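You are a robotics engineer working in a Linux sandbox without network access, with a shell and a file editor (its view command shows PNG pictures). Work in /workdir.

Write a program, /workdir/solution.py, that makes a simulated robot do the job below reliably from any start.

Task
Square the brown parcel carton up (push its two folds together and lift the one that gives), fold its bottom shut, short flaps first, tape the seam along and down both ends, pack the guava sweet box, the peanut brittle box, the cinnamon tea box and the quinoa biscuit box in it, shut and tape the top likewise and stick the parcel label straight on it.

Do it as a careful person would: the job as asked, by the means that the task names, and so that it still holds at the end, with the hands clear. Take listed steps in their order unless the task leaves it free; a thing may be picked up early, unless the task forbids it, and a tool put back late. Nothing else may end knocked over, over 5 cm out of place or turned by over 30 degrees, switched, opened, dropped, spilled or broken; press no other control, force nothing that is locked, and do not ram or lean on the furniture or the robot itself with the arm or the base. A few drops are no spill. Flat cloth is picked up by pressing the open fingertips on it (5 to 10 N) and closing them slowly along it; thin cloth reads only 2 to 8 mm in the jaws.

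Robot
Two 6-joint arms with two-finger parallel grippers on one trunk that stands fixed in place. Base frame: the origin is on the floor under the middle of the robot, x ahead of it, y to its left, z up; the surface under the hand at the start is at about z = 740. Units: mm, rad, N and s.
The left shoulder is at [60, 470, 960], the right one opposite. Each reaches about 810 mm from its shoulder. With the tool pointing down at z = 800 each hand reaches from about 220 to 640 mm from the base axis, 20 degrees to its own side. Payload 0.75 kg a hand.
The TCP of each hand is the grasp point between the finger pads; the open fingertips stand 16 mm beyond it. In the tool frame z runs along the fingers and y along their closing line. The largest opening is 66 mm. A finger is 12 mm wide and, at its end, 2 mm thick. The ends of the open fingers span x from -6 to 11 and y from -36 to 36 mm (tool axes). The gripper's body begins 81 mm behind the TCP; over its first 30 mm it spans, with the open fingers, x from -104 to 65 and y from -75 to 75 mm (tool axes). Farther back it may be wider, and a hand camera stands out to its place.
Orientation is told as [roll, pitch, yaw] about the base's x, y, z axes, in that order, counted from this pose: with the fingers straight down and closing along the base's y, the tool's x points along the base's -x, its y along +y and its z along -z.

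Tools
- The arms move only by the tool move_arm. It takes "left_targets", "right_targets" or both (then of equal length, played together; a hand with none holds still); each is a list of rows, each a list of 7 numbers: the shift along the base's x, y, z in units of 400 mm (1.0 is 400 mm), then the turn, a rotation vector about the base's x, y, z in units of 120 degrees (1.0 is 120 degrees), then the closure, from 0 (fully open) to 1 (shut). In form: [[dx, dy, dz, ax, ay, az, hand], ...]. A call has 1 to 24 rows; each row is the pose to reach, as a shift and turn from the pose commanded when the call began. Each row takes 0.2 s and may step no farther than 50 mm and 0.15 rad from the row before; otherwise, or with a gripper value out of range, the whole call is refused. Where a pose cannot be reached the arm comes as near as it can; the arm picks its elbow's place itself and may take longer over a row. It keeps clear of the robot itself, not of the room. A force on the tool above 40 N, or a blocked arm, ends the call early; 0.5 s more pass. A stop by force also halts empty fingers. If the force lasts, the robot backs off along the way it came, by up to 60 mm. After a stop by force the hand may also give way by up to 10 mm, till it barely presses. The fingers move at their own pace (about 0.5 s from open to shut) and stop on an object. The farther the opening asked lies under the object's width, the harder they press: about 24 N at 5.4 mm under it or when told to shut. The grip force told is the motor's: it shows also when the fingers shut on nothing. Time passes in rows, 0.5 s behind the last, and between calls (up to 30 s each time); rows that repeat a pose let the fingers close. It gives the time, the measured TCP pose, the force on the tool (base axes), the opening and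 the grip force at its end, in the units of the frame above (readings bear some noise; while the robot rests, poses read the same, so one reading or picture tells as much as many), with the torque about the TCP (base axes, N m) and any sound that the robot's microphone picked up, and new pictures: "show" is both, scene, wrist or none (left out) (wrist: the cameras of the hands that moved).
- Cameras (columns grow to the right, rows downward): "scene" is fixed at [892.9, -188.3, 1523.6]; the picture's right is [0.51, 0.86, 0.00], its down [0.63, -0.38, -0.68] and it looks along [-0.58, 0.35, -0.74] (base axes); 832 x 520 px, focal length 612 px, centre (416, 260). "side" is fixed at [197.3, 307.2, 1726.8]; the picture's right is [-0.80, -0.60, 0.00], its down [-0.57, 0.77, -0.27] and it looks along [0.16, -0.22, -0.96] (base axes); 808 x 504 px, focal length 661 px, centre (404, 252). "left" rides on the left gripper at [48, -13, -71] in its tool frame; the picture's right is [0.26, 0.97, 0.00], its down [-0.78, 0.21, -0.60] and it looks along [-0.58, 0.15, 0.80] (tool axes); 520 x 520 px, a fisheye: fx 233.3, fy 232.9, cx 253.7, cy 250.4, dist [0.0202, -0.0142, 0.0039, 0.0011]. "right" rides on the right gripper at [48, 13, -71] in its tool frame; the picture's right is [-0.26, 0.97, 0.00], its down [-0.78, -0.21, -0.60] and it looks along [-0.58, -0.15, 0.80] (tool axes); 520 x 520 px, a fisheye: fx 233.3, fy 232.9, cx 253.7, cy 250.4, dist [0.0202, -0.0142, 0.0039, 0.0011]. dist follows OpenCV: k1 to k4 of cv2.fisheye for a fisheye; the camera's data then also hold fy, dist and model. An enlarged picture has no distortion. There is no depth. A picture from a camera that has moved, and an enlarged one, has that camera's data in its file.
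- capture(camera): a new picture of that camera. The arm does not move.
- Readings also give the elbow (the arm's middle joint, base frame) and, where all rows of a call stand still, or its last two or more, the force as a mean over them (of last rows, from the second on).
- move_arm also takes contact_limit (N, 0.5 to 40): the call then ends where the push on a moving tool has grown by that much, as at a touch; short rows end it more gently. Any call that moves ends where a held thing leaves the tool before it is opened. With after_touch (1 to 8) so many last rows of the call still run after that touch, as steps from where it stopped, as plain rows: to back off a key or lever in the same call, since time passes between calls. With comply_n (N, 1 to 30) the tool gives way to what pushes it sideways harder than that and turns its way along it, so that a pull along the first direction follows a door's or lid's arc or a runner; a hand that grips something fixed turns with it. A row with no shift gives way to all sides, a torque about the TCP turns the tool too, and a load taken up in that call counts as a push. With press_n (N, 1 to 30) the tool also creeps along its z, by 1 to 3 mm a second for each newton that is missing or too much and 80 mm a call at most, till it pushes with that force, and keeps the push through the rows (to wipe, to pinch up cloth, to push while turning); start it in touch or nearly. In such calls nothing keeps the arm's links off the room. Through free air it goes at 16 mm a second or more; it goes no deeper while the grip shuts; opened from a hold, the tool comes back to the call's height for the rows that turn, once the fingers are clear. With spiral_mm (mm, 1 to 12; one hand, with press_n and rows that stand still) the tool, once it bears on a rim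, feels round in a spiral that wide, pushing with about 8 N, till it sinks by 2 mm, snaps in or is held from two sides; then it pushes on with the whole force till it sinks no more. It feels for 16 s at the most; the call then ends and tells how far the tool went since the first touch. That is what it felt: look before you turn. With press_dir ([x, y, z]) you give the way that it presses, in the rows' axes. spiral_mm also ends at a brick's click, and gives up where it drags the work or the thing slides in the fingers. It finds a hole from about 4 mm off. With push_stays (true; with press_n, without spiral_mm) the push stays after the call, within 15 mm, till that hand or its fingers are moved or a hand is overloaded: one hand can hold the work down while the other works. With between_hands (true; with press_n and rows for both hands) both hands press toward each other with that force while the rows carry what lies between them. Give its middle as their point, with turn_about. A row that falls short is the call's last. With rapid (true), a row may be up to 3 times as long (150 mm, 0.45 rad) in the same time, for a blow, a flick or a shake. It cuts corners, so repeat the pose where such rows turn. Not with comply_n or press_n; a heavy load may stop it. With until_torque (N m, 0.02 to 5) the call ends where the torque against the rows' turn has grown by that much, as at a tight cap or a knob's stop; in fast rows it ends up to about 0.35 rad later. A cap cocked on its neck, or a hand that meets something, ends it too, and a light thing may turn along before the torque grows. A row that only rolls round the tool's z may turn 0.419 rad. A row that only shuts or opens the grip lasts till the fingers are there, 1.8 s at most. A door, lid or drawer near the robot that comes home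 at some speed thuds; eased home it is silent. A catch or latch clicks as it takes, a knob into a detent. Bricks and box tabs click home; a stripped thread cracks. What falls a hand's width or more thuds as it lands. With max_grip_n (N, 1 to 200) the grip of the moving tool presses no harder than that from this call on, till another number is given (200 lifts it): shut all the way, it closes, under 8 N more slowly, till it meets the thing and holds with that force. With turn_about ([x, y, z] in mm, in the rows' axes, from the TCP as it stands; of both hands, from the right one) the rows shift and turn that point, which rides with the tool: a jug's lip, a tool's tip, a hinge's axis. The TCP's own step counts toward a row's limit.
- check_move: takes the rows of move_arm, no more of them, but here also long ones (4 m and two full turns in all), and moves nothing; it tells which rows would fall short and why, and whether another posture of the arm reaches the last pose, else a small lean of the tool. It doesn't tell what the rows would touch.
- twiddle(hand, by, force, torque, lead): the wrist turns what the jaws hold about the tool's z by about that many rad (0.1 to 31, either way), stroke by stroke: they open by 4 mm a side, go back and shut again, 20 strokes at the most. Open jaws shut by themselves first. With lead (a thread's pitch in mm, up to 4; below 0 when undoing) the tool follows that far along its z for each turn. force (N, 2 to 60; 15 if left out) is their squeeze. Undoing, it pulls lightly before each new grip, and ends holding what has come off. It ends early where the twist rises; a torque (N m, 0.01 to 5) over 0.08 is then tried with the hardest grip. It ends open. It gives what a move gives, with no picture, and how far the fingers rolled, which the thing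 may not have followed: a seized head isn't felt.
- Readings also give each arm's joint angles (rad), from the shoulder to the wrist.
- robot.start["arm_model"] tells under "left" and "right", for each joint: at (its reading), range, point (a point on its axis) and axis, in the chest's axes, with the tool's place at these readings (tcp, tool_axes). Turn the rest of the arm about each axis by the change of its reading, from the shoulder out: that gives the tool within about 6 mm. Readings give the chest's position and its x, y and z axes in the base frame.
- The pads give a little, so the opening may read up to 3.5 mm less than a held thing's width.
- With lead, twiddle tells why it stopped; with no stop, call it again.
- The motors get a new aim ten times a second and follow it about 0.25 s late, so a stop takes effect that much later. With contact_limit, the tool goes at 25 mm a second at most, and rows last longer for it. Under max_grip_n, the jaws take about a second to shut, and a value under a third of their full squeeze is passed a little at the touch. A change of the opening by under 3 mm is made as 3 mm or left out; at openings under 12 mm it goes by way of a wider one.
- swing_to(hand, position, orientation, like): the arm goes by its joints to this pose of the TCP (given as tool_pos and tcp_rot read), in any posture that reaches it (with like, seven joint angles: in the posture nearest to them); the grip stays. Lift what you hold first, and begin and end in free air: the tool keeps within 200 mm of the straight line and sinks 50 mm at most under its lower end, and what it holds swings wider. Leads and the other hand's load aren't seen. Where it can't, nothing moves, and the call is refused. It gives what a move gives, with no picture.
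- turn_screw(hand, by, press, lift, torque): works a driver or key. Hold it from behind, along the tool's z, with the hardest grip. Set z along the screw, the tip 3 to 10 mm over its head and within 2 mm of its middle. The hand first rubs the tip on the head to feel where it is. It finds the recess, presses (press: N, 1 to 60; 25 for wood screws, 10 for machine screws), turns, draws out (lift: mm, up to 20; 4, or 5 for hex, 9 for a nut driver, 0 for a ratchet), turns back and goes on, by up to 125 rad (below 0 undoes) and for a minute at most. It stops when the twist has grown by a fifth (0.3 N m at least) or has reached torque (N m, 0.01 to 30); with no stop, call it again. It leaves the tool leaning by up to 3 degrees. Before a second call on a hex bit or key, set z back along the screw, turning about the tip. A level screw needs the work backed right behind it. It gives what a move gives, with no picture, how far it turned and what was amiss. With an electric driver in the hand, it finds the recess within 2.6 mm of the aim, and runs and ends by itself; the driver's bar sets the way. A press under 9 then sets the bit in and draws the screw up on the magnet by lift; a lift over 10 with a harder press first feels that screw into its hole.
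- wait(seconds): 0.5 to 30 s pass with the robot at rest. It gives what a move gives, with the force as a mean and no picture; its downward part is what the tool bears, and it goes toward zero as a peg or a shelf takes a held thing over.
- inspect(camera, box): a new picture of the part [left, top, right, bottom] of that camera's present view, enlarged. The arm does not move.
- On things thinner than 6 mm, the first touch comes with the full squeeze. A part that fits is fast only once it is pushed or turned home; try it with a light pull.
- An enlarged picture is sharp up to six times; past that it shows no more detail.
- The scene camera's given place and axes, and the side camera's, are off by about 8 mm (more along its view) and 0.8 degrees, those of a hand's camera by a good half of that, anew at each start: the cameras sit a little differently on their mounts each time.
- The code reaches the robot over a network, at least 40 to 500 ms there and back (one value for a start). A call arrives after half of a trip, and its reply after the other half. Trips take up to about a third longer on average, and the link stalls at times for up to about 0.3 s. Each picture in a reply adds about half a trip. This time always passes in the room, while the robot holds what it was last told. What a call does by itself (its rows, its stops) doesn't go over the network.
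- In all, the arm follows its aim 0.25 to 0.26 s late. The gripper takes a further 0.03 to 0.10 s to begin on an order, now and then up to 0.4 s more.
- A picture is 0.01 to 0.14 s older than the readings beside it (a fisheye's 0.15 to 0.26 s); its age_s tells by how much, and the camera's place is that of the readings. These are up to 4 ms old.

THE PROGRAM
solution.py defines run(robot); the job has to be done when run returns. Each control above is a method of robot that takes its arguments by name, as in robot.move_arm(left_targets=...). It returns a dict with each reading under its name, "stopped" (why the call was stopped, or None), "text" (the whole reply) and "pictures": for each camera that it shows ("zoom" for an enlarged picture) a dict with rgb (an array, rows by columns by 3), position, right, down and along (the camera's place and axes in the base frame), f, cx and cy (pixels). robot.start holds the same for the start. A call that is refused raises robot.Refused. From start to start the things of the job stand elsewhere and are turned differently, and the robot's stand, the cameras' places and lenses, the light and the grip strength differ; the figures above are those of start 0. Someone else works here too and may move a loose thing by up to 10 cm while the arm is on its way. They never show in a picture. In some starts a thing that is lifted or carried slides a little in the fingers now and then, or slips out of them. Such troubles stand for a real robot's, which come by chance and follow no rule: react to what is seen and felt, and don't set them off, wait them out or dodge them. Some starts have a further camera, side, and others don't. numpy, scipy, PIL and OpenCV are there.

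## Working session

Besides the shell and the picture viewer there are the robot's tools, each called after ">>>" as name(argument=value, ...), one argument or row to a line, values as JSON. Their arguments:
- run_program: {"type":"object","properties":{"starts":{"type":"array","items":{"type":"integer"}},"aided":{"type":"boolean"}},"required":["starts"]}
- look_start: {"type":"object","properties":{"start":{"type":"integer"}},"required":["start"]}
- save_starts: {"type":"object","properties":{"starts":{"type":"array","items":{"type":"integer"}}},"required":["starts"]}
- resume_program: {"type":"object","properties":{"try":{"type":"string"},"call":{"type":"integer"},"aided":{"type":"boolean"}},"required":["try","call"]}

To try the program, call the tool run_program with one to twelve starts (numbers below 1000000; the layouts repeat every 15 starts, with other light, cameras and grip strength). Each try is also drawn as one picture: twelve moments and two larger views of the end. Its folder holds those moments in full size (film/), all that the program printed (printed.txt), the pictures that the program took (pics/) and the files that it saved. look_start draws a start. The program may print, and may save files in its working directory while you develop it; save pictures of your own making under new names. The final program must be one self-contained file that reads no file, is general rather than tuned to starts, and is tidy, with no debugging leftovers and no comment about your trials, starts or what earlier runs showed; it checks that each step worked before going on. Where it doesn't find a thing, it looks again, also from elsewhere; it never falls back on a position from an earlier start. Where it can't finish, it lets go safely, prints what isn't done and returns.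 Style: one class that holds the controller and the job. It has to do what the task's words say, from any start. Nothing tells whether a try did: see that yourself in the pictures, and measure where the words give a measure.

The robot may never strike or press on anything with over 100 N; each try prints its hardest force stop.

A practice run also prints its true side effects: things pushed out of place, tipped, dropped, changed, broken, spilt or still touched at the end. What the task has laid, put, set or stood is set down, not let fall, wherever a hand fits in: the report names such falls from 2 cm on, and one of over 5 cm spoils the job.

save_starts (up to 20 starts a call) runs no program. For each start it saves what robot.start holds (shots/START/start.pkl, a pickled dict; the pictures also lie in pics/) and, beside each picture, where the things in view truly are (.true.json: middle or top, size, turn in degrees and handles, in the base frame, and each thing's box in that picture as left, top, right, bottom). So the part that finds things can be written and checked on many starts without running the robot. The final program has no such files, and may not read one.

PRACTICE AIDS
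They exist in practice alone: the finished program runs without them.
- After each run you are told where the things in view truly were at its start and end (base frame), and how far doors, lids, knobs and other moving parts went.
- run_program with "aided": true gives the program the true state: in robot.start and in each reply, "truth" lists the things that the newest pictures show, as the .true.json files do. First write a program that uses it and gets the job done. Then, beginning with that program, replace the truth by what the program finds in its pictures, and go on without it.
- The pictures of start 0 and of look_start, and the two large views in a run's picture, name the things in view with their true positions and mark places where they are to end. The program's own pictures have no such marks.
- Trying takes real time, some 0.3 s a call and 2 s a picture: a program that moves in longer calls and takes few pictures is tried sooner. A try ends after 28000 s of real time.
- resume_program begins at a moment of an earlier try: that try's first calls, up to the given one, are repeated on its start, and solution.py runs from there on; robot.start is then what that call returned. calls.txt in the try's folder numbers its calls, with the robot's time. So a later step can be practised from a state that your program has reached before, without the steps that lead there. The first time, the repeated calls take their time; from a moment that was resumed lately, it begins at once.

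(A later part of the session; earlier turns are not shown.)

```bash
cd /workdir && cat src/15_sight.py src/20_survey.py src/60_run.py
```

```text
    # ------------------------------------------------------------------ finding things

    def unhidden(self, view):
        """The rays of a view's pixels in the base frame, and which pixels the arms leave free."""
        if "free" not in view:
            rows, columns = view["rgb"].shape[:2]
            pixels = np.stack(np.meshgrid(np.arange(columns), np.arange(rows)), -1)
            rays = (camera_rays(view, pixels) @ view["R"].T).astype(np.float32)
            free = (np.linalg.norm(pixels - view["centre"], axis=-1) < 1.1 * view["focal"][0])
            for hand, q, grip in view["arms"]:
                for *centre, radius in self.balls(hand, q + self.zero[hand], grip, loaded=hand != view["hand"]):
                    way = centre - view["p"]
                    distance = np.linalg.norm(way)
                    if distance > radius + 22:
                        free &= rays @ way.astype(np.float32) < np.sqrt(distance ** 2 - (radius + 2) ** 2)
            view["rays"], view["free"] = rays, free
        return view["rays"], view["free"]

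    def balance(self, hand, views):
        """Takes a camera's colour cast from the grey table, the coolest of the common colours on it."""
        spots = np.stack(np.meshgrid(np.arange(350, 600, 10.0), np.arange(-500, 800, 10.0), TABLE), -1).reshape(-1, 3)
        colours = []
        for view in views:
            columns, rows = np.clip(project(view, spots), 0, len(view["rgb"]) - 1).astype(int).T
            colours += [c / c.mean() for c in view["rgb"][rows, columns][self.unhidden(view)[1][rows, columns]]
                        if 60 < c.min() and c.max() < 235]
        colours.sort(key=lambda c: c[0] / c[2])
        self.tint[hand] = np.median(colours[len(colours) // 10:len(colours) * 4 // 10], 0)

    def evidence(self, view, colour):
        """For each pixel, how far it speaks for (up to 1) or against (down to -1) a colour; glare says nothing."""
        rgb, free = cv2.GaussianBlur(view["rgb"].astype(np.float32), (0, 0), 0.7), self.unhidden(view)[1]
        if colour is None:
            white = max(215.0, np.percentile(rgb.min(2)[free], 99.7))
            return np.clip((rgb.min(2) - white + 30) / 10, -1, 1) * free
        cast = 1 + (self.tint[view["hand"]] - 1) * np.clip((255 - rgb) / 90, 0, 1)
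        hue, saturation, value = cv2.split(cv2.cvtColor((rgb / cast).astype(np.float32), cv2.COLOR_RGB2HSV))
        match = np.minimum((colour[1] - np.abs(wrap(hue - colour[0]))) / 4, (saturation - colour[2]) / 0.1)
        return np.clip(match, np.clip((rgb.min(2) - 220) / 20, -1, 0), 1) * np.clip((value - 20) / 25, 0, 1) * free

    def learn(self, view, faces):
        """The same, from the colours that a view has just inside and just outside the outline of some faces."""
        mask, free = self.silhouette(view, faces), self.unhidden(view)[1]
        depth = cv2.distanceTransform(mask, cv2.DIST_L2, 3) - cv2.distanceTransform(1 - mask, cv2.DIST_L2, 3)
        bins = (np.sqrt(view["rgb"] / 256) * 32).astype(int) @ (1024, 32, 1)
        inside, outside = (ndimage.gaussian_filter(np.bincount(bins[zone & free], minlength=32 ** 3)
                                                   .reshape(32, 32, 32) / (np.sum(zone & free) + 50), 0.7).ravel()
                           for zone in ((depth > 2) & (depth < 40), (depth < -2) & (depth > -18)))
        return ((inside - outside) / (inside + outside + 1e-4))[bins].astype(np.float32) * free

    @staticmethod
    def silhouette(view, faces):
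        mask = np.zeros(view["rgb"].shape[:2], np.uint8)
        for face in np.round(16 * np.clip(project(view, faces), -500, 1000)).astype(np.int32):
            cv2.fillPoly(mask, [face], 1, shift=4)
        return mask

    def agreement(self, views, maps, faces):
        """The evidence inside the silhouettes of some faces."""
        masks = (self.silhouette(view, faces) for view in views)
        return sum(cv2.mean(evidence, mask)[0] * cv2.countNonZero(mask) for evidence, mask in zip(maps, masks))

    def sharpness(self, views, maps, faces):
        """How clearly the outline of some faces shows: 1 at best, 0 or less where it doesn't."""
        contrast, length = 0.0, 150.0
        for view, evidence in zip(views, maps):
            mask, brush = self.silhouette(view, faces), np.ones((9, 9), np.uint8)
            band = 2.0 * mask - cv2.erode(mask, brush) - cv2.dilate(mask, brush)
            contrast, length = contrast + (band * evidence).sum(), length + np.abs(band * evidence).sum()
        return contrast / length

    @staticmethod
    def climb(merit, start, steps, finest):
        """The nearest maximum of a function, by trying steps that are halved in turn."""
        best, steps = (merit(start), start), np.diag(steps)
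        while steps[0, 0] >= finest:
            before = best[0]
            for step in steps:
                best = max([best] + [(merit(x), x) for x in (best[1] + step, best[1] - step)], key=first)
            if best[0] <= before:
                steps = steps / 2
        return best

    def search(self, views, maps, shape, near, radius):
        """The place in a circle at which a shape fits best, as seen from above."""
        cell, reach = 5.0, np.linalg.norm(shape[..., :2], axis=-1).max() + 20
        half, count = int(reach / cell), int((radius + reach) / cell)
        x, y = np.meshgrid(*(c + cell * np.arange(-count, count + 1) for c in near[:2]))
        plane = np.stack([x, y, np.full_like(x, TABLE + shape[..., 2].max())], -1)
        seen = [cv2.remap(evidence, project(view, plane).astype(np.float32), None, cv2.INTER_LINEAR)
                for view, evidence in zip(views, maps)]
        above = sum(seen) / (sum(map(np.abs, seen)) + 0.5)
        allowed, found = np.hypot(x - near[0], y - near[1]) <= radius, []
        for yaw in range(-90, 90, 9):
            template = np.zeros((2 * half + 1,) * 2, np.uint8)
            for face in np.round(placed((0, 0, yaw), shape)[..., :2] / cell + half).astype(np.int32):
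                cv2.fillPoly(template, [face], 1)
            ring = cv2.dilate(template, np.ones((7, 7), np.uint8)) - template
            score = cv2.filter2D(above, -1, template / template.sum() - 0.6 * ring / ring.sum()) - 9 * ~allowed
            found.append((score.max(), x.flat[score.argmax()], y.flat[score.argmax()], yaw))
        return vec(*max(found)[1:])

    def fit(self, views, maps, shapes, start):
        """Where one of some shapes agrees best with the evidence, and which.
        A plain block's top counts threefold, since its sides may be shaded or printed otherwise."""
        def merit(faces):
            return self.agreement(views, maps, faces) + (2 * self.agreement(views, maps, faces[-1:]) if len(faces) == 6 else 0)

        return max(((*self.climb(lambda place: merit(placed(place, shape)), start, vec(4, 4, 2), 0.25), index)
                    for index, shape in enumerate(shapes)), key=first)[1:]

    def refine(self, views, maps, shapes, place, index=0):
        """Fits anew, also with the colours that a shape has at a place, and tells how clearly its outline shows."""
        learnt = [self.learn(view, placed(place, shapes[index])) for view in views]
        place, index = self.fit(views, [a + b for a, b in zip(learnt, maps)], shapes, place)
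        return place, index, self.sharpness(views, learnt, placed(place, shapes[index]))

    def find(self, name, views, shapes, radius=130.0):
        """Finds a thing around its noted place and tells which of some shapes it has; None if it doesn't show."""
        maps, near = [self.evidence(view, COLOURS[name]) for view in views], self.places[name]
        found = [(near, None, 0.45)]
        for start in (near, self.search(views, maps, self.shapes[name], near, radius)):
            place, index = self.fit(views, maps, shapes, start)
            faces = placed(place, shapes[index])
            self.share = (self.agreement(views, [np.maximum(evidence, 0) for evidence in maps], faces)
                          / (self.agreement(views, [np.abs(evidence) for evidence in maps], faces) + 200))
            if self.share > 0.2:
                found.append(self.refine(views, maps, shapes, place, index))
        place, index, self.quality = max(found, key=itemgetter(2))
        if index is None:
            return None
        self.note(name, vec(*place[:2], near[2] + wrap(place[2] - near[2], 180)), shapes[index])
        return index

    def note(self, name, place, shape):
        self.places[name], self.shapes[name] = vec(*place), shape
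        self.things[name] = [bounds(place, part) for part in BULK.get(name, [shape])]

    def watch(self, hand, target, distance=330.0, way=None, leans=(25, 40, 55, 10)):
        """Takes a hand to where its camera sees a point well."""
        way = bearing(target - self.shoulder(hand)) if way is None else way

        def path(form):
            R = slanted(form[1], way + form[0], 180)
            return [reaching(target - form[2] * R[:, 2], R, CAMERA, grip=OPEN)]

        forms = product((0, 20, -20, 45, -45), leans, (distance, distance + 60))
        self.travel(hand, self.choose(hand, path, forms, 25.0, grip=OPEN, fingers=True))

    def locate(self, name, shapes=None, hands=HANDS):
        """Looks for a thing, from other sides and farther off if need be, and tells which shape it has."""
        target, near = self.things[name][0].centre, 180 + 0.9 * np.linalg.norm(self.things[name][0].half)
        for swing in (0, 35, -35):
            for h in hands:
                self.watch(h, target, near + 2 * abs(swing), bearing(target - self.shoulder(h)) + swing)
            index = self.find(name, [self.look(h) for h in hands], shapes or [self.shapes[name]], 130 + 4 * abs(swing))
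            if index is not None:
                return index
        raise Trouble(f"the {name} cannot be found")

    def confirm(self, name, hands):
        """A last look from close by, which tells a thing's place. Raises Trouble if it seems to have moved,
        unless it seemed just so before and has been found in the old place since."""
        place, shape, views = self.places[name], self.shapes[name], [self.look(h) for h in hands]
        lost, seen = self.find(name, views, [shape]) is None, self.places[name]
        before, now = placed(place, shape), placed(seen, shape)
        if not lost and np.abs(now - before).max() <= 4 + 0.07 * np.abs(shape).max():
            self.note(name, place, shape)
            return seen
        maps = [self.evidence(view, COLOURS[name]) for view in views]
        if lost or self.agreement(views, maps, before) < 0.93 * self.agreement(views, maps, now):
            last, self.doubt = self.doubt, np.r_[place[:2], seen[:2]]
            if np.any(np.abs(self.doubt - last) > vec(6, 6, 20, 20)):
                raise Trouble(f"the {name} seems to have moved")
        self.note(name, place, shape)
        return place

    # ------------------------------------------------------------------ survey

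    def tour(self):
        """Looks at the table with both hands from many sides and calibrates on those pictures."""
        self.move(*(Step(vec(330, -300 * side_of(h), 1040), DOWN, joints=True) for h in HANDS))
        for h in HANDS:
            self.sync(h)
        views = []
        for pair in zip(*TOUR.values()):
            self.move(*(Step(vec(x, y, z), turn(np.cross(heading(way), Z), lean) @ turn(Z, spin) @ DOWN, joints=True)
                        for x, y, z, lean, way, spin in pair), dwell=2)
            views += [self.look(h) for h in HANDS]
        if self.calibrate(views) < 300:
            raise Trouble("the cameras' pictures do not fit together")
        for h in HANDS:
            self.aim[h] = self.aim[h] + self.zero[h]
            self.balance(h, [view for view in views if view["hand"] == h])
        return views

    def survey(self):
        """Finds all things of the job."""
        views = self.tour()
        wanted = [("carton", tube_shape(2), 200, "left"), ("gun", GUN_HANDLE, 500, "left"),
                  ("label", label_shape(LABEL_HEIGHT), 0, "right")]
        for name, shape, y, hand in wanted + [(name, goods_shape(name, BOARD), -130, "right") for name in GOODS]:
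            self.note(name, (440, y, 0), shape)
            if self.find(name, views, [shape], 330) is None:
                self.locate(name, hands=[hand])
        self.keep_off(max(625.0, 15 + placed(self.places["carton"], self.shapes["carton"])[..., 0].max()))
        places = np.array([self.places[name] for name in GOODS])
        yaw = bearing(sum(heading(2 * place[2]) for place in places)) / 2
        self.note("board", (*places[:, :2].mean(0), yaw), block((-110, -85, 0), (110, 85, BOARD)))
        self.table_edge = min(placed(place, self.shapes[name])[..., 0].min() for name, place in self.places.items())
        return True

    def free_space(self, name, place, shape):
        """How far a shape at a place stays from all other things."""
        points = placed(place, shape).reshape(-1, 3)
        return min(distance_to(boxes, points).min() for other, boxes in self.things.items()
                   if other not in (name, "table"))

    # ------------------------------------------------------------------ the job

    def grasp(self, hand, name, least, most, origin=None, **options):
        self.move(**{hand: Step(grip=SHUT)}, dwell=6, **options)
        if not least <= self.width(hand) <= most:
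            raise Trouble(f"the {hand} hand has missed the {name}")
        self.holding[hand] = Held(name, self.width(hand), least, -self.aimed(hand)[1][2], origin)
        if origin:
            self.forget(hand)

    def release(self, hand, grip):
        self.holding.pop(hand, None)
        self.load[hand] = np.zeros((0, 4))
        self.move(**{hand: Step(grip=grip)}, dwell=3, max_grip_n=200)
        self.forget(hand)

    def lose(self, hand):
        """Notes that a thing has fallen from a hand; it is to be looked for under that hand, which rises clear."""
        held, self.load[hand], p = self.holding.pop(hand), np.zeros((0, 4)), self.pose(hand)[0]
        if held.origin:
            self.note(held.name, (*p[:2], self.places[held.name][2]), self.shapes[held.name])
            with suppress(Trouble):
                self.move(**{hand: Step(vec(*p[:2], max(p[2], TABLE + 210)), push=0 * Z)}, pace=20)
        self.forget(hand)

    def put_back(self, hand):
        """Sets what a hand holds down where it was taken."""
        name, width, _, _, (above, grasp) = self.holding[hand]
        self.travel(hand, [above._replace(grip=None), grasp])
        self.move(**{hand: grasp._replace(p=grasp.p + Z, push=0 * Z)}, pace=6, dwell=2)
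        self.release(hand, max(OPEN, 1 - (width + 24) / 66))
        self.move(**{hand: above._replace(grip=None)}, pace=15)
        self.note(name, self.places[name], self.shapes[name])

    def make_way(self, hand):
        self.travel(hand, [Step(vec(300, -400 * side_of(hand), 1100), DOWN, None if hand in self.holding else OPEN)])

    def withdraw(self):
        """After a mishap: the hands go back the way they came, and put back what they still hold."""
        if self.has("left", "gun"):
            self.put_back("left")
        trail, self.trail = self.trail, []
        self.holding = {h: held for h, held in self.holding.items() if held.origin or held.name == "label"}
        for rows in reversed(trail):
            for h, path in rows.items():
                grips = np.minimum.accumulate([self.grip[h]] + [self.grip[h] if h in self.holding else grip
                                                                for _, grip, _ in path[::-1]])
                rows[h] = [(q, grip, push) for (q, _, push), grip in zip(path[::-1], grips[1:])]
            try:
                self.play_all({h: path + path[-1:] * 2 for h, path in rows.items()}, {})
            finally:
                self.trail = []
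        for h, held in list(self.holding.items()):
            if held.origin:
                self.put_back(h)

    def until(self, step, tries):
        """Repeats a step till it tells that its work is done."""
        reason, mishaps = "it does not come out right", 0
        while tries > 0 and mishaps < 7:
            try:
                if self.upset:
                    self.withdraw()
                self.upset = False
                if step():
                    return
                tries -= 1
            except Trouble as trouble:
                reason, mishaps, self.upset = str(trouble), mishaps + 1, True
                self.mishap()
        raise Trouble(reason)

    def mishap(self):
        pass

    def steps(self):
        """What has to be done, the step that does it and how often that may be taken."""
        def shut(end):
            return [(f"fold the {end}'s short flaps", self.fold_short, 6),
                    *((f"crease the {end}'s {h} flap", lambda h=h: self.crease_short(h), 3) for h in HANDS),
                    (f"fold the {end}'s long flaps", self.fold_long, 6), (f"tape the {end}", self.tape, 5),
                    ("put the tape gun back", self.gun_back, 3)]

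        return [("find the things", self.survey, 2), ("square the carton", self.square, 10),
                ("stand it bottom up", lambda: self.stand_up(tube_shape(84), INVERTED, STATION), 5), *shut("bottom"),
                ("lay it on its side", self.tip_over, 4),
                ("stand it upright", lambda: self.stand_up(tube_shape(90, 179.0), UPRIGHT, PACKING), 5),
                *((f"pack the {name}", lambda name=name: self.pack(name), 8) for name in GOODS), *shut("top"),
                ("take the label", self.take_label, 3), ("lay it on the top", self.lay_label, 1),
                ("stick it on straight", self.press_label, 2)]

    def work(self):
        steps = self.steps()
        for done, (what, step, tries) in enumerate(steps):
            try:
                self.until(step, tries)
            except Trouble as trouble:
                print(f"Could not {what}, since {trouble}.")
                if step != self.gun_back:
                    print("Not done:", "; ".join(what for what, *_ in steps[done:]))
                    break
        self.finish()

    def finish(self):
        """Lets go of what is still held and takes the hands clear."""
        for ending in (self.withdraw, lambda: self.make_way("left"), lambda: self.make_way("right")):
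            with suppress(Trouble):
                ending()


def run(robot):
    ParcelPacker(robot).work()
```

```bash
cd /workdir && cat src/30_carton.py
```

```text
    # ------------------------------------------------------------------ squaring and turning the carton

    def touch(self, point, R, push=None, grip=None, spot=TIP, place=None):
        """A waypoint that is told in the carton's frame, with heights from its rim."""
        place = self.places["carton"] if place is None else place
        M = turn(Z, place[2])
        return reaching(placed(place, point + self.rim * Z), M @ R, spot, grip=grip,
                        push=None if push is None else M @ push)

    def square(self):
        """Brings the flat carton to where both hands get at its folds, and opens it. Tells whether it is square."""
        angles = (*range(2, 30, 3), *range(32, 99, 6)) if self.squeezed else (2,)
        angle = angles[self.locate("carton", [tube_shape(a) for a in angles])]
        if angle > 78:
            return True
        place, shape = self.places["carton"], self.shapes["carton"]

        def room(hand, spot, beat=-3.0):
            gap, forms = 10 + 3 * side_of(hand), product((0, -30, 30), (90, -90))
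            poses = [(angle, 0, gap, 55), (angle, 0, gap, -8 * (hand == "right")),
                     *((more, 0) for more in (30, 55, 90, 140) if more > angle)]
            return self.roomiest(hand, lambda form: [self.at_fold(hand, form, spot, *pose) for pose in poses], forms,
                                 12.0, beat, skip=("carton", "table", *HANDS), grip=SHUT, fingers=True)

        def inboard(spot):
            """How far the folds stay from the table's edge, and the carton from the robot."""
            return min(spot[0] - 190 * abs(np.sin(np.radians(spot[2]))) - self.table_edge + 12, (spot[0] - 365) / 3)

        rooms, forms = zip(*(room(h, place) for h in HANDS))
        best = min(*rooms, inboard(place)) + 3, None
        if angle < 16 and best[0] < 10:
            spots = np.array(list(product(range(385, 461, 15), range(170, 320, 10), (-33, -25, -15, -5, 5, 15))), float)
            for spot in spots[np.argsort(np.linalg.norm((spots - place) * vec(1, 1, 4), axis=1))]:
                sweep = (place + (spot - place) * f for f in (0.5, 0.75, 1))
                score = min(12, inboard(spot), *(self.free_space("carton", there, shape) + 5 for there in sweep))
                for h in HANDS:
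                    score = min(score, room(h, spot, best[0])[0]) if score > best[0] else score
                best = max(best, (score, spot), key=first)
        if best[1] is not None:
            self.slide(best[1])
        elif None in forms:
            raise Trouble("the hands have no room at the carton's folds")
        else:
            self.push_folds(angle, forms)
        return False

    def slide(self, goal):
        """Slides the flat carton between two fingertips to a place, or part of the way if they have no room for more."""
        place = self.places["carton"]

        def path(hand, share, x, form):
            inward, steps = side_of(hand) * Y, []
            for f, gap, up, force in ((0, 10, 70, 0), (0, 9, 8, 0), (0, 7, 0, 0), (0, -3, 0, 0), (0, 0, 0, 6), (0.33, 0, 0, 6),
                                      (0.67, 0, 0, 6), (1, 0, 0, 6), (1, 0, 0, 0), (1, 8, 2, 0), (1, 10, 70, 0)):
                now = place + (goal - place) * f * share
                steps.append(self.touch(vec(x, 0, up + 4 + 1.5 * side_of(hand)) - (186 + gap) * inward,
                                        turn(Z, -now[2]) @ slanted(*form), force * inward, SHUT, place=now))
            return steps

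        best = -3.0, None, None
        for share, x in product((1, 0.5), (-15, -55, -95)):
            found = [self.roomiest(h, lambda form: path(h, share, x, form),
                                   product((28, 15, 42, 56), side_of(h) * vec(90, 60, 30, 0), (180, 135, 225, 90, 270, 0)),
                                   skip=("carton", *HANDS), grip=SHUT) for h in HANDS]
            room = min(map(first, found))
            if room > best[0]:
                best = room, share, [path(h, share, x, form) for h, (_, form) in zip(HANDS, found)]
            if room >= 8:
                break
        _, share, paths = best
        if paths is None:
            raise Trouble("the hands have no room to slide the carton")
        for h, steps in zip(HANDS, paths):
            self.travel(h, steps)
        self.confirm("carton", HANDS)
        self.move(*(steps[1] for steps in paths), pace=15)
        self.move(*(steps[2:-1] for steps in paths), pace=7)
        self.move(*(steps[-1] for steps in paths))
        self.note("carton", place + (goal - place) * share, self.shapes["carton"])

    def at_fold(self, hand, form, place, angle, force, gap=0.0, rise=0.0):
        """The waypoint at which a hand's fingertips press on its fold, with the walls at an angle (degrees).
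        They meet it at the very crease, or the flat carton would lock; as it opens, it hangs from the right one.
        Past the square the left fold is lifted. Form is the hand's skew and roll."""
        wall, skew = min(angle, 90), form[0] * np.interp(angle, (30, 80), (1, 0))
        c, s = np.cos(np.radians(wall)), np.sin(np.radians(wall))
        gap += abs(skew) / 20
        lift = np.interp(angle, (20, 45, 95, 120), (0, 6, 6, 1))
        left, right = vec(0, 112 + 75 * c + gap, 0.5), vec(0, -112 - 75 * c - gap + lift / 3, 3.8 + 150 * s + lift)
        left = vec(0, -108, 4) + turn(X, angle - wall) @ (left - vec(0, -108, 4))
        way, shift = unit(right - left), vec(0, DRIFT * (c - 1), rise)
        if hand == "left":
            R = slanted(np.interp(angle, (40, 85), (32, 45)), skew - 90, -form[1])
            return self.touch(left + shift, R, force * (way if angle > 90 else -Y), SHUT, place=place)
        return self.touch(right + shift, slanted(28 + 0.42 * wall, skew + 90, form[1]), -force * way, SHUT, place=place)

    def push_folds(self, start, forms):
        """Pushes the two folds together, lifts the right one, and bends on so far that the walls spring back square."""
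        place = self.places["carton"] - 6 * heading(self.places["carton"][2] + 90)

        def way(hand, *poses):
            return [self.at_fold(hand, forms[hand == "right"], place, max(angle, start), *more) for angle, *more in poses]

        def both(*poses, **options):
            self.move(*(way(h, *poses) for h in HANDS), **options)

        for h, gap in zip(HANDS, (13, 7)):
            self.travel(h, way(h, (2, 0, gap, 55), (2, 0), (30, 0), (55, 0), (90, 0), (140, 0)))
        self.confirm("carton", HANDS)
        self.squeezed = True
        if start == 2:
            self.feel_table("right", *way("right", (2, 0, 7, 20), (2, 0, 7, -8.3)))
        self.settle("right", *way("right", (2, 0, 0, 20), (2, 0)))
        self.move(way("left", (2, 0, 13, 8)), pace=15)
        self.move(way("left", (2, 0, 12), (2, 0, -3)), pace=3, dwell=2)
        if start < 30:
            both((2, 4), (2, 8), dwell=4)
            both((5, 8), (6, 12), (6, 14), (11, 14), pace=2, dwell=1)
        both((20, 12), (30, 9), (45, 7), pace=7, dwell=1)
        if abs((self.lag("left") - self.lag("right")) @ unit(self.pose("left")[0] - self.pose("right")[0]) - 1) > 12:
            raise Trouble("the folds do not give")
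        both((55, 7), (65, 6), (75, 6), (90, 5), pace=7, dwell=1)
        both((100, 6), (110, 6), pace=7, dwell=1)
        both((120, 6), (130, 6), (140, 6), pace=7, dwell=2)
        both((130, 5), (120, 4), (110, 3), (100, 3), (90, 2), pace=7, dwell=1)
        both((90, 0, 25), (90, 0, 35, 50), pace=10)
        self.note("carton", place - DRIFT * heading(place[2] + 90), tube_shape(84))

    def raising(self, place, rim, goal):
        """The waypoints with which the left hand stands the lying carton up."""
        pinch, middle = vec(-71.5, -6 * (rim == INVERTED), 155), placed(place, 79 * Z)

        def path(form):
            R = tool_axes(heading(form[0]), y=form[1] * Z)
            steps = [self.touch(pinch - back * R[:, 2] + up * Z, turn(heading(form[0] + 90), 9) @ R, grip=OPEN, place=place)
                     for back, up in ((66 / R[0, 2], 17), (25, 16), (0, 0))]
            level = self.touch(pinch, R, place=place)
            for f, up in ((0, 25), (0.2, 22), (0.4, 22), (0.6, 22), (0.8, 22), (1, 18), (1, -1)):
                now, tilt = place + (goal - place) * f, np.radians(90 * f)
                M = turn(Z, now[2]) @ turn(Y, 90 * f) @ turn(Z, -place[2])
                centre = placed(now, (up + (rim - 50.5) * np.sin(tilt) + 79 * np.cos(tilt)) * Z)
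                steps.append(Step(centre + M @ (level.p - middle), M @ level.R))
            return steps + [Step(steps[-1].p - 95 * steps[-1].R[:, 2], steps[-1].R)]

        return self.choose("left", path, product((25, 35, 15, 0, -15, 45), (1, -1)), skip=("carton", "right"))

    def stand_up(self, lying, rim, goal):
        """Takes the lying carton by its upper near flap and stands it on its far end. Tells whether it stands."""
        standing = standing_shape(rim, 0, 0, 0, 0)
        if self.locate("carton", [lying, standing]) == 1:
            self.rim = rim
            return True
        self.rim = 0.0
        steps = self.raising(self.places["carton"], rim, goal)
        self.make_way("right")
        self.travel("left", steps)
        self.confirm("carton", ["left"])
        self.move(steps[1:3], pace=15, dwell=2)
        self.grasp("left", "carton", 1.0, 9.0)
        self.move(steps[3], pace=6)
        self.move(steps[4:-2], pace=20, dwell=2)
        self.move(steps[-2], pace=5, dwell=2)
        self.release("left", 0.6)
        self.move(steps[-1])
        self.note("carton", goal, standing)
        return False

    def tip_over(self):
        """Lays the inverted carton on its side, open end near, between both hands. Tells whether it lies."""
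        lying = tube_shape(90, 179.0)
        if self.locate("carton", [standing_shape(INVERTED, 90, 90, 90, 90), lying]) == 1:
            return True

        def path(hand, form):
            inward, steps = side_of(hand) * Y, []
            for tilt, up, gap, force in ((0, 30, 30, 0), (0, 0, 8, 0), (0, 0, 0, 9), (0, 15, 0, 9), (15, 15, 0, 9),
                                         (30, 15, 0, 9), (45, 15, 0, 9), (60, 15, 0, 9), (75, 15, 0, 9), (90, 15, 0, 9),
                                         (90, -2, 0, 9), (90, 0, 3, 0), (90, 20, 30, 0)):
                height = up + 126.5 * np.cos(np.radians(tilt)) + 79 * np.sin(np.radians(tilt)) - INVERTED
                side = turn(Y, tilt + form[1]) @ -Z
                R = tool_axes(inward - side * np.tan(np.radians(form[0])), x=side)
                point = height * Z + turn(Y, tilt) @ vec(-44, 0, 15) - (114 + gap + form[0] / 10) * inward
                steps.append(self.touch(point, R, force * inward, 0.3, FINGERTIP * Z))
            return steps

        paths = []
        for h in HANDS:
            forms = product((0, 12), range(-45, 315, 30))
            paths.append(self.choose(h, lambda form: path(h, form), forms, skip=("carton", *HANDS), grip=0.3))
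            self.travel(h, paths[-1])
        for part, pace in ((slice(1, 2), 15), (slice(2, 3), 3), (slice(3, 4), 6), (slice(4, 10), 12), (slice(10, 11), 5),
                           (slice(11, 12), 3), (slice(12, 13), 15)):
            self.move(*(steps[part] for steps in paths), pace=pace, spin=0.08, dwell=1)
        self.note("carton", self.places["carton"], lying)
        return False

    def shift_carton(self, goal, flap):
        """Slides the standing carton to a place by a flap that stands up."""
        place, shape, out = self.places["carton"], self.shapes["carton"], vec(*FLAPS[flap], 0)
        pinch = out * vec(77, 112, 0) + 26 * Z
        way = turn(Z, -place[2]) @ vec(*(goal - place)[:2], 0)
        drag = (0.7 + 0.5 * len(self.packed)) * unit(way)

        def path(form):
            R, M = tool_axes(leaning(np.cross(Z, out), form[0]), y=form[1] * out), turn(Z, goal[2] - place[2])
            return [self.touch(pinch - 85 * R[:, 2], R, grip=0.4), self.touch(pinch, R),
                    self.touch(way + M @ pinch, M @ R, drag), self.touch(way + M @ (pinch - 85 * R[:, 2]), M @ R)]

        steps = self.choose("left", path, product((0, -20, 20), (1, -1)), skip=("carton", "right"))
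        self.travel("left", steps)
        self.move(steps[1], pace=12, dwell=1)
        self.grasp("left", "carton", 1.0, 6.0)
        self.move([Step(push=steps[2].push), steps[2], Step(push=0 * Z)], pace=8, spin=0.05, dwell=1)
        self.release("left", 0.4)
        self.move(steps[3])
        self.note("carton", goal, shape)

    # ------------------------------------------------------------------ flaps

    def on(self, flap, angle, radius, R, off=1.0, along=0.0, force=0.0, down=0.0, grip=SHUT):
        """The waypoint at which the fingertips push on a flap."""
        point, normal = on_flap(flap, angle, radius, along)
        return self.touch(point + off * normal, R, -force * normal - down * Z, grip)

    def centred(self, goal, flap):
        """Tells whether the standing carton is at a place; slides it there if not."""
        off = self.places["carton"] - goal
        if np.linalg.norm(off[:2]) < 12 and abs(off[2]) < 5:
            return True
        self.shift_carton(goal, flap)
        return False

    def fold_short(self):
        """Folds both short flaps in, each against the other's push; spread fingertips keep the carton from skewing.
        Tells whether they are folded."""
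        states = ((0, 0), (45, 45), (45, 0), (0, 45))
        state = states[self.locate("carton", [standing_shape(self.rim, *angles, 0, 0) for angles in states])]
        if all(state):
            return True
        if not self.centred(STATION, "near" if state[0] else "left"):
            return False
        arc = [(angle, radius - angle / 30, 1, 2 + angle / 45) for angle, radius, _ in FLAP_ARC]
        arc = [(0, 62, 25, 0), (0, 62, 5, 0), *arc, (50, 50, 2, 0), (30, 80, 30, 0), (0, 110, 25, 0)]
        paths = [[self.on(h, angle, radius, slanted(max(80 - angle, 60), 90 * side_of(h), 0), off, force=force, grip=0.15)
                  for angle, radius, off, force in arc] for h in HANDS]
        for h, steps in zip(HANDS, paths):
            self.travel(h, steps)
        self.move(*(steps[1:3] for steps in paths), pace=5, dwell=1)
        self.move(*(steps[3:-3] for steps in paths), pace=5, spin=0.06, dwell=2)
        self.move(*(steps[-3:] for steps in paths), pace=15)
        self.note("carton", self.places["carton"], standing_shape(self.rim, 45, 45, 0, 0))
        return False

    def crease_short(self, flap):
        """Bends a short flap on into the carton, so that it stays low: one finger pushes it, the other backs the wall."""
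        self.locate("carton")
        self.make_way("right")
        steps = [self.touch(vec(35, (width / 2 - outer) * side_of(flap), up), slanted(18, 0, 180), -force * Z, 1 - width / 66)
                 for outer, width, up, force in ((125, 55, 105, 0), (125, 55, 52, 0), (123, 55, -11, 3), (118, 55, -18, 4),
                                                 (116, 47, -25, 5), (115, 39, -30, 5), (114, 31, -34, 5))]
        self.travel("left", steps)
        self.move(steps[1], pace=20)
        self.move(steps[2], pace=7, dwell=1)
        if self.lag("left")[2] > 6:
            raise Trouble("a finger has come down on the rim")
        self.move(steps[3:], pace=6, dwell=3)
        bent = self.lag("left")[2] < 10 and self.width("left") < 38
        self.move([steps[3], steps[2], steps[0]], pace=12)
        angles = (SHORT_REST, 45 if flap == "left" else SHORT_REST)
        self.note("carton", self.places["carton"], standing_shape(self.rim, *angles, 0, 0))
        return bent

    def push_flap(self, hand, arc, share, down):
        """One hand follows a flap's arc, while the other presses down and bears a share of the push."""
        for step in arc:
            self.move(**{hand: step, HANDS[hand == "left"]: Step(push=-share * step.push * vec(1, 1, 0) - down * Z)}, pace=6)
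            if np.linalg.norm(self.lag(hand)) > 22:
                raise Trouble("a long flap is jammed")

    def bending(self, angle, force=0.0, down=0.0, back=0.0, grip=None):
        """The waypoint at which the right hand has the near flap by its corner."""
        (point, normal), R = on_flap("near", angle, 56, -80), turn(Y, angle) @ slanted(78, 90, 0)
        return self.touch(point - 2 * normal - back * R[:, 2], R, force * X - down * Z, grip)

    def fold_long(self):
        """Folds the long flaps over the short ones, which the open left fingers hold down at first.
        The near one is led by its corner and pressed toward the table meanwhile, or the carton would tip."""
        states = ((0, 0), (0, 36), (LONG_REST, 36), (LONG_REST, LONG_REST))
        shapes = [standing_shape(self.rim, SHORT_REST, SHORT_REST, *angles) for angles in states]
        far_angle, near_angle = states[self.locate("carton", shapes)]
        if near_angle == LONG_REST:
            return True
        if not far_angle and not self.centred(STATION, "far" if near_angle else "near"):
            return False
        upright, near, far = slanted(4, 0, 180), slanted(63, 60, 0), slanted(38, -114, 225)
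        wedge = [self.touch(vec(47, 0, -16) - back * upright[:, 2], upright, -force * Z, grip)
                 for back, force, grip in ((125, 0, OPEN), (40, 0, OPEN), (0, 4, OPEN), (0, 0, 0.3), (125, 0, 0.3))]
        bend = [self.bending(*how) for how in BEND_ARC if how[0] >= near_angle]
        near_arc = [self.on("near", angle, radius, near, 3, -62, force) for angle, radius, force in FLAP_ARC[4:]]
        far_arc = [self.on("far", angle, radius, far, 1, -35, force, 1) for angle, radius, force in FLAP_ARC if angle >= far_angle]
        if not near_angle:
            self.travel("left", wedge)
        self.travel("right", [self.bending(near_angle, back=70, grip=0.45), *bend])
        if not near_angle:
            self.move(wedge[1])
            self.move(wedge[2], pace=5, dwell=2)
        self.move(right=self.bending(near_angle), pace=12, dwell=1)
        self.grasp("right", "flap", 1.0, 9.0)
        self.push_flap("right", bend, 0.0, 4 * (not near_angle))
        self.note("carton", self.places["carton"], shapes[1 + bool(far_angle)])
        if not near_angle:
            self.move(wedge[3], dwell=2)
            self.move(wedge[4], pace=15)
        self.travel("left", [self.on("far", far_angle, 104, far, 14, -35), *far_arc])
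        self.move([self.on("far", far_angle, radius, far, off, -35) for radius, off in ((70, 18), (62, 7))], pace=12)
        self.push_flap("left", far_arc, 1.0, 8)
        self.move(Step(push=-10 * Z), self.bending(38), pace=6, dwell=1)
        self.release("right", 0.6)
        self.move(right=self.bending(38, back=70), pace=15)
        self.travel("right", [self.on("near", 36, 58, near, 48, -62), *near_arc])
        self.move(right=self.on("near", 36, 58, near, 12, -62), pace=12)
        self.push_flap("right", near_arc, 0.5, 10)
        self.move(Step(push=-6 * Z), Step(push=-6 * Z), dwell=2)
        self.move(*([self.on(flap, 50, 52, R, 2, along), self.on(flap, 45, 70, R, 45, along)]
                    for flap, R, along in (("far", far, -35), ("near", near, -62))), pace=10)
        self.note("carton", self.places["carton"], shapes[-1])
        return False
```

```bash
cd /workdir && cat src/40_tape.py src/50_pack.py
```

```text
    # ------------------------------------------------------------------ tape

    def taped(self):
        """Looks at the seam from both ends and tells whether tape covers it and runs down both."""
        shapes = [standing_shape(self.rim, 90, 90, angle, angle) for angle in (90, LONG_REST)]
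        if self.locate("carton", shapes) == 1:
            return False
        place, top, ends = self.places["carton"], [], []
        for h in HANDS:
            end = -side_of(h)
            self.watch(h, placed(place, vec(0, 70 * end, self.rim)), 270, place[2] - 90 * end, (45, 58))
            view = self.look(h)
            top.append(self.tape_shows(view, [(y, 2) for y in range(-100, 101, 10)]))
            ends.append(self.tape_shows(view, [(114 * end, -z) for z in (10, 18, 26, 34)]))
        return bool(np.any(top, axis=0).all() and np.all(ends))

    def tape_shows(self, view, spots):
        """For some spots of the seam, whether a band there is deeper in colour than the card, or glares."""
        points = np.array([[[x, y, self.rim + z] for x in range(-60, 61, 6)] for y, z in spots], float)
        pixels = project(view, placed(self.places["carton"], points)).astype(np.float32)
        red, _, blue = cv2.remap(view["rgb"], pixels, None, cv2.INTER_LINEAR).astype(float).transpose(2, 0, 1)
        depth = np.log((red + 8) / (blue + 8))
        depth -= np.median(np.c_[depth[:, :4], depth[:, -4:]], axis=1)[:, None]
        self.bands = np.minimum(np.abs(depth[:, 8:10].mean(1)), np.abs(depth[:, 11:13].mean(1)))
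        return self.bands > 0.1

    def take_gun(self):
        """Takes the gun by its handle; it droops till the handle's end rests on the gripper."""
        def path(form):
            place = self.places["gun"]
            lift = 50 + 194 * np.sin(np.radians(GUN_HOLD[2] - min(form[1], 42)))
            return [Step(placed(place, GUN_GRASP + up * Z), slanted(form[1], place[2] + form[0], 0)) for up in (lift, 0)]

        self.locate("gun", hands=["left"])
        forms = [*product((0, 4, -4, 8, -8), (42, 34, 50, 26)), *product((0, 8, -8), (14, 0, -14))]
        above, grasp = self.choose("left", path, forms, 10.0, skip=("gun",))
        self.travel("left", [above._replace(grip=0.2), grasp])
        self.confirm("gun", ["left"])
        self.move(grasp, pace=12, dwell=2)
        self.gun_home = self.gun_home or (self.places["gun"], (above, grasp))
        self.grasp("left", "gun", 16, 27, self.gun_home[1])
        self.places["gun"] = self.gun_home[0]
        self.hold, self.holding["left"] = GUN_HOLD, self.holding["left"]._replace(down=unit((-0.15, 0, 1)))
        origin, axes = gun_in_hand(self.hold)
        self.load["left"] = np.c_[origin + GUN_BALLS[:, :3] @ axes.T, GUN_BALLS[:, 3]]
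        del self.things["gun"]
        self.move(above._replace(push=GUN_WEIGHT * Z), pace=12)

    def gun_back(self):
        """Tells whether the gun lies where it was first taken from; brings it there if not."""
        self.locate("gun", hands=["left"])
        if np.linalg.norm((self.places["gun"] - self.gun_home[0]) * vec(1, 1, 2)) < 35:
            return True
        self.take_gun()
        self.put_back("left")
        return False

    def see_gun(self):
        """Sees by its red hub and handle how the gun sits in the hand."""
        view = {**self.look("left"), "arms": []}
        red, (p, R) = self.evidence(view, COLOURS["gun"]), view["tool"]

        def merit(hold):
            origin, axes = gun_in_hand(hold)
            return (self.agreement([view], [red], p + (origin + GUN_RED @ axes.T) @ R.T)
                    - 40 * np.sum(((hold - GUN_HOLD) / vec(12, 3, 4, 5)) ** 2))

        self.quality, self.hold = self.climb(merit, self.hold, vec(4, 2, 2, 2), 0.25)
        if self.quality < 6000:
            raise Trouble("the tape gun has shifted in the hand")

    def roll(self, y, z, slant, force=0.0, normal=Z):
        """The waypoint that has the gun's roller over the seam, its handle slanted to the left by some degrees."""
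        origin, axes = gun_in_hand(self.hold)
        gun = turn(Y, np.interp(slant, (-24, -12), (-4, 0))) @ turn(X, -slant) @ np.stack([-Z, -Y, -X], 1)
        return self.touch(vec(0, y, z), gun @ axes.T, GUN_WEIGHT * Z - force * normal, spot=origin + axes @ GUN_ROLLER)

    def tape(self):
        """Runs one strip from the left end over the seam to the right end. Tells whether the tape is on."""
        if self.taped():
            return True
        self.take_gun()
        self.travel("left", [self.roll(200, 70, 30), self.roll(124, -48, 85), self.roll(0, 14, 10), self.roll(-134, -46, -24)])
        self.see_gun()
        self.tape_right(self.tape_left())
        self.put_back("left")
        return False

    def lift_off(self):
        """The right hand, which has held the top down, lets go."""
        p = self.aimed("right")[0]
        self.move(right=[Step(p + 15 * Z, push=0 * Z), Step(p + vec(-15, -35, 55))], pace=12)

    def tape_left(self):
        """The right hand holds both flaps down; the roller runs up the left end and on to the middle.
        Tells the height at which it runs."""
        def path(way):
            return [self.touch(vec(0, y, z), slanted(lean, way, 0), -force * Z, grip)
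                    for y, z, lean, force, grip in ((-103, 97, 58, 0, 0.05), (-76, 56, 60, 0, 0.05), (-66, 37, 62, 2, 0.05),
                                                    (-62, 20, 64, 4, 0.2), (-58, 2, 66, 18, 0.3))]

        down = self.choose("right", path, (90, 82, 74, 65), 4.0, skip=("carton", "left"))
        self.travel("right", down)
        self.move(right=down[1], pace=15)
        self.move(right=down[2:], pace=6, dwell=2)
        if self.lag("right")[2] > 12:
            raise Trouble("the flaps do not go down")
        self.move([self.roll(175, 0, 60), self.roll(145, -46, 85)], pace=20, dwell=1)
        self.see_gun()
        backing = 4 * heading(self.places["carton"][2] + 90) - 18 * Z
        self.move([self.roll(128, -46, 85), self.roll(123, -46, 85, 7, Y)], [Step(), Step(push=backing)], pace=4, dwell=2)
        self.move(self.roll(123, 7, 85, 7, Y), pace=4, dwell=1)
        self.move([self.roll(134, 10, 85), self.roll(128, 24, 60), self.roll(102, 24, 30)], Step(push=-12 * Z), pace=12, dwell=1)
        self.see_gun()
        self.move(self.roll(100, 14, 30, 7), pace=4, dwell=2)
        height = 13 + np.clip(self.lag("left")[2], -6, 6)
        self.move([self.roll(y, height, slant, 8) for y, slant in ((100, 30), (70, 18), (18, 18))], pace=8, spin=0.06, dwell=1)
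        self.note("carton", self.places["carton"], standing_shape(self.rim, 90, 90, 90, 90))
        self.lift_off()
        return height

    def tape_right(self, height):
        """The right hand holds the near flap; the roller runs on along the seam, then up the right end."""
        def twist():
            return vec(*self.reading["left_wrist_torque"]) @ self.pose("left")[1][:, 2]

        def path(way):
            return [self.touch(vec(back - 58, back - 75, up), slanted(58, way, 35), -force * Z, 0.7)
                    for back, up, force in ((-15, 52, 0), (0, 16, 0), (0, 4, 12))]

        down = self.choose("right", path, (48, 52, 56), 4.0, skip=("carton", "left"))
        self.travel("right", down)
        self.move(right=down[1:], pace=7, dwell=2)
        self.move([self.roll(-90, height, 18, 8), self.roll(-120, height, 18, 8)], pace=6, dwell=2)
        self.move([self.roll(-124, 26, 10), self.roll(-135, 22, -12)], pace=8, dwell=1)
        self.see_gun()
        self.move([self.roll(-140, -13, -24), self.roll(-134, -46, -24)], pace=12, dwell=1)
        free, y = twist(), -110.0
        self.move(self.roll(y, -46, -24, 8, -Y), pace=3, dwell=1)
        for z in (-46, -46, -34, -22, -10, 0, 7):
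            y += np.clip(3.5 * (5 - (free - twist()) / 0.1), -4, 6)
            self.move(self.roll(y, z, -24, 8, -Y), pace=3, dwell=1)
        self.move([self.roll(-132, 9, -24), self.roll(-122, 32, -10)], pace=6)
        self.move([self.roll(-40, 50, 5), self.roll(120, 70, 20), self.roll(220, 70, 25)], pace=20)
        self.lift_off()

    # ------------------------------------------------------------------ packing

    @staticmethod
    def by_box(box, form, up=0.0, aside=0 * Z, grip=None):
        """The waypoint at which a hand holds a box: form is its lean, the end it faces and its shift from the middle."""
        lean, end, shift = form
        along, top = end * box.axes[:, 0], box.axes[:, 2]
        R = tool_axes(along * np.tan(np.radians(lean)) - top, x=along)
        return reaching(box.centre - shift * along + (box.half[2] - 20) * top + up * Z + aside, R, FINGERTIP * Z, grip=grip)

    def box_at(self, name, place):
        foot = BOARD * (distance_to(self.things["board"], placed(place, Z)) < 0)
        return level_box(placed(place, (foot + GOODS[name][2] / 2) * Z), place[2], GOODS[name])

    def taking(self, name, form, place=None):
        """The waypoints that come down on a box at its place."""
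        box = self.box_at(name, self.places[name] if place is None else place)
        return [self.by_box(box, form, 60, grip=OPEN), self.by_box(box, form)]

    def box_room(self, hand, name, form, place=None):
        return self.room(hand, self.taking(name, form, place), (name, *HANDS), OPEN, True, -4)

    def slot(self, name, form):
        """A box's place in its quarter of the carton, and the waypoints that lower it there, tilted clear of the flaps."""
        far, left = list(product((1, -1), (1, -1)))[list(GOODS).index(name)]
        place, half = self.places["carton"], vec(*GOODS[name]) / 2
        M = turn(Z, place[2]) @ turn(Y, -24 * far)
        foot = placed(place, vec(19 * far, 48 * left, CARTON_FLOOR))
        box = Box(foot + M @ vec(far * half[1], 0, half[2]), M @ turn(Z, 90 * left), half)
        return vec(*(foot + far * half[1] * heading(place[2]))[:2], place[2] + 90), [
            self.by_box(box, (form[0], 1, form[2]), up, out * far * heading(place[2]))
            for up, out in ((205, -10), (140, -10), (108, 5), (85, 5), (55, -6), (22, -6), (10, -1), (-1, 0))]

    def carry(self, hand, name, form, goal, steps):
        """Takes a box and sets it down at a place, along some waypoints."""
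        width = GOODS[name][1]
        self.travel(hand, self.taking(name, form))
        self.note(name, self.confirm(name, [hand]), self.shapes[name])
        box, grasp = self.box_at(name, self.places[name]), self.taking(name, form)
        self.move(**{hand: grasp}, pace=12, dwell=2)
        self.grasp(hand, name, width - 7, width + 5, grasp, max_grip_n=8)
        del self.things[name]
        ends = [box.centre + end * (box.half[0] - 20) * box.axes[:, 0] for end in (1, -1)]
        self.load[hand] = np.c_[(ends - grasp[1].p) @ grasp[1].R, (32, 32)]
        self.move(**{hand: self.by_box(box, form, 60)}, pace=15)
        self.travel(hand, steps)
        self.move(**{hand: steps[1:-1]}, pace=12, dwell=1)
        if self.lag(hand)[2] > 9:
            raise Trouble(f"the {name} has come down on something")
        self.move(**{hand: steps[-1]}, pace=4, dwell=2)
        self.release(hand, 1 - (width + 7) / 66)
        self.note(name, goal, goods_shape(name, CARTON_FLOOR * (hand == "left")))
        self.move(**{hand: [Step(steps[-1].p + 30 * Z), steps[0]]}, pace=15)

    def over_carton(self, name):
        return distance_to(self.things["carton"], placed(self.places[name], 50 * Z)) < 20

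    def shows_inside(self, name):
        """Tells whether a box lies in the carton. If its colour doesn't show at its place there, it is looked for."""
        view = self.look("left")

        def tone(faces):
            rgb = view["rgb"][(self.silhouette(view, faces) > 0) & self.unhidden(view)[1]] + 5.0
            return np.median(rgb / rgb.sum(1, keepdims=True), 0) if len(rgb) else np.full(3, np.nan)

        top, card = placed(self.places[name], self.shapes[name][-1:]), placed(self.places["carton"], self.shapes["carton"][:6])
        self.contrast = np.linalg.norm(tone(top) - tone(card))
        if not self.contrast > 0.04:
            with suppress(Trouble):
                self.locate(name, hands=["left"])
        return self.over_carton(name)

    def pack(self, name):
        """Brings a box a step nearer to its place in the carton. Tells whether it is there."""
        if self.over_carton(name) and self.shows_inside(name):
            self.packed.append(self.things.pop(name))
            return True
        self.locate("carton")
        if not self.centred(PACKING, "left"):
            return False
        finder = "left" if self.places[name][1] > 20 else "right"
        self.make_way(HANDS[finder == "left"])
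        self.locate(name, hands=[finder])
        box = self.box_at(name, self.places[name])
        self.note(name, self.places[name], goods_shape(name, box.centre[2] - box.half[2] - TABLE))
        room, form = max((self.box_room("left", name, form), form) for form in PACKING_FORMS)
        if room < 5:
            self.hand_over(name)
            return False
        self.make_way("right")
        self.carry("left", name, form, *self.slot(name, form))
        return False

    def hand_over(self, name):
        """The right hand sets a box down where the left one can take it."""
        spots = [vec(*spot) for spot in product((385, 410), (90, 70, 110, 50), (100, 70, 130))]
        spots = [(max(self.box_room("left", name, form, spot) for form in PACKING_FORMS), spot)
                 for spot in spots if self.free_space(name, spot, goods_shape(name, 0.0)) > 8]
        best = -np.inf, None
        for shift, lean, end in product((0, 16, -16, 22, -22), (0, 15, -15, 28, -28), (1, -1)):
            here = self.box_room("right", name, (lean, end, shift))
            for (fits, spot), other in product(spots, (1, -1)):
                if min(here, fits, 8) > best[0]:
                    score = min(here, fits, 8, self.box_room("right", name, (lean, other, shift), spot))
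                    best = max(best, (score, ((lean, end, shift), spot, (lean, other, shift))), key=first)
        if best[0] < -4:
            raise Trouble(f"neither hand can take the {name}")
        form, spot, last = best[1]
        self.make_way("left")
        self.carry("right", name, form, spot, [self.by_box(self.box_at(name, spot), last, up) for up in (60, 12, -1)])

    # ------------------------------------------------------------------ label

    @staticmethod
    def label_pinch(form, pitch):
        """The tool's orientation in the label's frame: form is the hand, its skew (degrees) and its upper finger."""
        return turn(Y, pitch) @ tool_axes(heading(form[1]), y=form[2] * Z)

    def label_taking(self, form):
        place = self.places["label"]
        R, spot = turn(Z, place[2]) @ self.label_pinch(form, 15), placed(place, vec(-43, 0, LABEL_HEIGHT))
        return ([reaching(spot - back * R[:, 2] + up * Z, R, grip=0.55) for back, up in ((50, 10), (25, 0), (0, 0))]
                + [reaching(spot - back * heading(place[2]) + up * Z, R) for back, up in ((10, 3), (40, 15), (45, 110))])

    def label_laying(self, form):
        way = side_of(form[0])
        return [self.touch(vec(LABEL_SPOT, way * y, z), turn(Z, 90 * way) @ self.label_pinch(form, pitch))
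                for y, z, pitch in ((-27, 90, 15), (-27, 50, 15), (-35, 32, 20), (-40, 17, 26), (-43, 11, 28),
                                    (-85, 10, 28), (-130, 60, 28))]

    def take_label(self):
        """The hand that has more room for it draws the label off its feeder."""
        def room(form):
            return min(20, self.ease(form[0], self.label_taking(form) + self.label_laying(form))[0],
                       self.room(form[0], self.label_taking(form), ("label", *HANDS), 0.55)) - 0.3 * abs(form[1])

        if self.holding:
            return True
        self.locate("carton")
        self.make_way("left")
        self.locate("label", hands=["right"])
        self.label_form = form = max(product(HANDS, range(-30, 31, 5), (1, -1)), key=room)
        hand, steps = form[0], self.label_taking(form)
        self.make_way(HANDS[hand == "left"])
        self.travel(hand, steps + self.label_laying(form))
        self.confirm("label", [hand])
        self.move(**{hand: steps[1:3]}, pace=8, dwell=2)
        self.grasp(hand, "label", -1.0, 4.0)
        self.load[hand] = np.array([[*(self.label_pinch(form, 15).T @ vec(x, y, -0.5 * x)), 25]
                                    for x, y in product((35, 80), (-20, 20))])
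        for step, pace in zip(steps[3:], (2, 5, 15)):
            self.move(**{hand: step}, pace=pace)
        self.forget(hand)
        view, edges = self.look(hand), np.array([sheet(vec(-50, y, LABEL_HEIGHT), 50 * X, 8 * Y) for y in (-35, 27)])
        white = self.evidence(view, COLOURS["label"])[self.silhouette(view, placed(self.places["label"], edges)) > 0]
        self.contrast = np.sum(white > 0) / (len(white) + 1)
        if self.contrast > 0.7:
            self.release(hand, 0.55)
        return bool(self.holding)

    def lay_label(self):
        """One hand lays the label on the top, and lets go while the other pins it there."""
        hand, steps = self.label_form[0], self.label_laying(self.label_form)
        other = HANDS[hand == "left"]
        self.travel(hand, steps)
        self.move(**{hand: steps[1]}, pace=12)
        self.holding.pop(hand, None)
        self.move(**{hand: steps[2:5]}, pace=3, dwell=2)
        self.load[hand] = np.zeros((0, 4))
        pin = self.pressing(other, vec(LABEL_SPOT, 35 * side_of(hand), 0))
        self.travel(other, pin)
        self.move(**{other: pin[1:]}, pace=6, dwell=2)
        self.release(hand, 0.8)
        self.move(**{hand: steps[5]}, pace=3)
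        self.move(**{hand: steps[6]}, pace=15)
        self.move(**{other: [pin[1], pin[0]]}, pace=15)
        return True

    def press_label(self):
        """Presses the label down all over. Tells whether it lies straight on the top."""
        self.locate("carton")
        self.make_way("right")
        for x, y in product((23, -23), (45, 0, -45)):
            press = self.pressing("left", vec(LABEL_SPOT + x, y * np.sign(x), 0), 30)
            self.travel("left", press)
            self.move(press[1:], pace=6, dwell=2)
            self.move([press[1], press[0]], pace=15)
        self.locate("carton")
        spot = vec(*placed(self.places["carton"], LABEL_SPOT * X)[:2], self.places["carton"][2] + 90)
        self.watch("left", placed(spot, self.rim * Z), 230, leans=(10, 25))
        view = self.look("left")
        place, _, sharpness = self.refine([view], [self.evidence(view, COLOURS["label"])], [label_shape(self.rim + 1)], spot)
        self.contrast = sharpness, place - spot
        return sharpness > 0.45 and abs(place[2] - spot[2]) < 10

    def pressing(self, hand, spot, above=50.0):
        """The waypoints with which the shut fingertips press on a spot of the top."""
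        def path(form):
            return [self.touch(spot + up * Z, slanted(*form), -force * Z, SHUT) for up, force in ((above, 0), (12, 0), (2, 7))]

        forms = product((15, 35, 55, 62, 68), [side_of(hand) * way for way in (90, 75, 60)], (180, 0, 90, 270))
        return self.choose(hand, path, forms, skip=("carton",), grip=SHUT)
```

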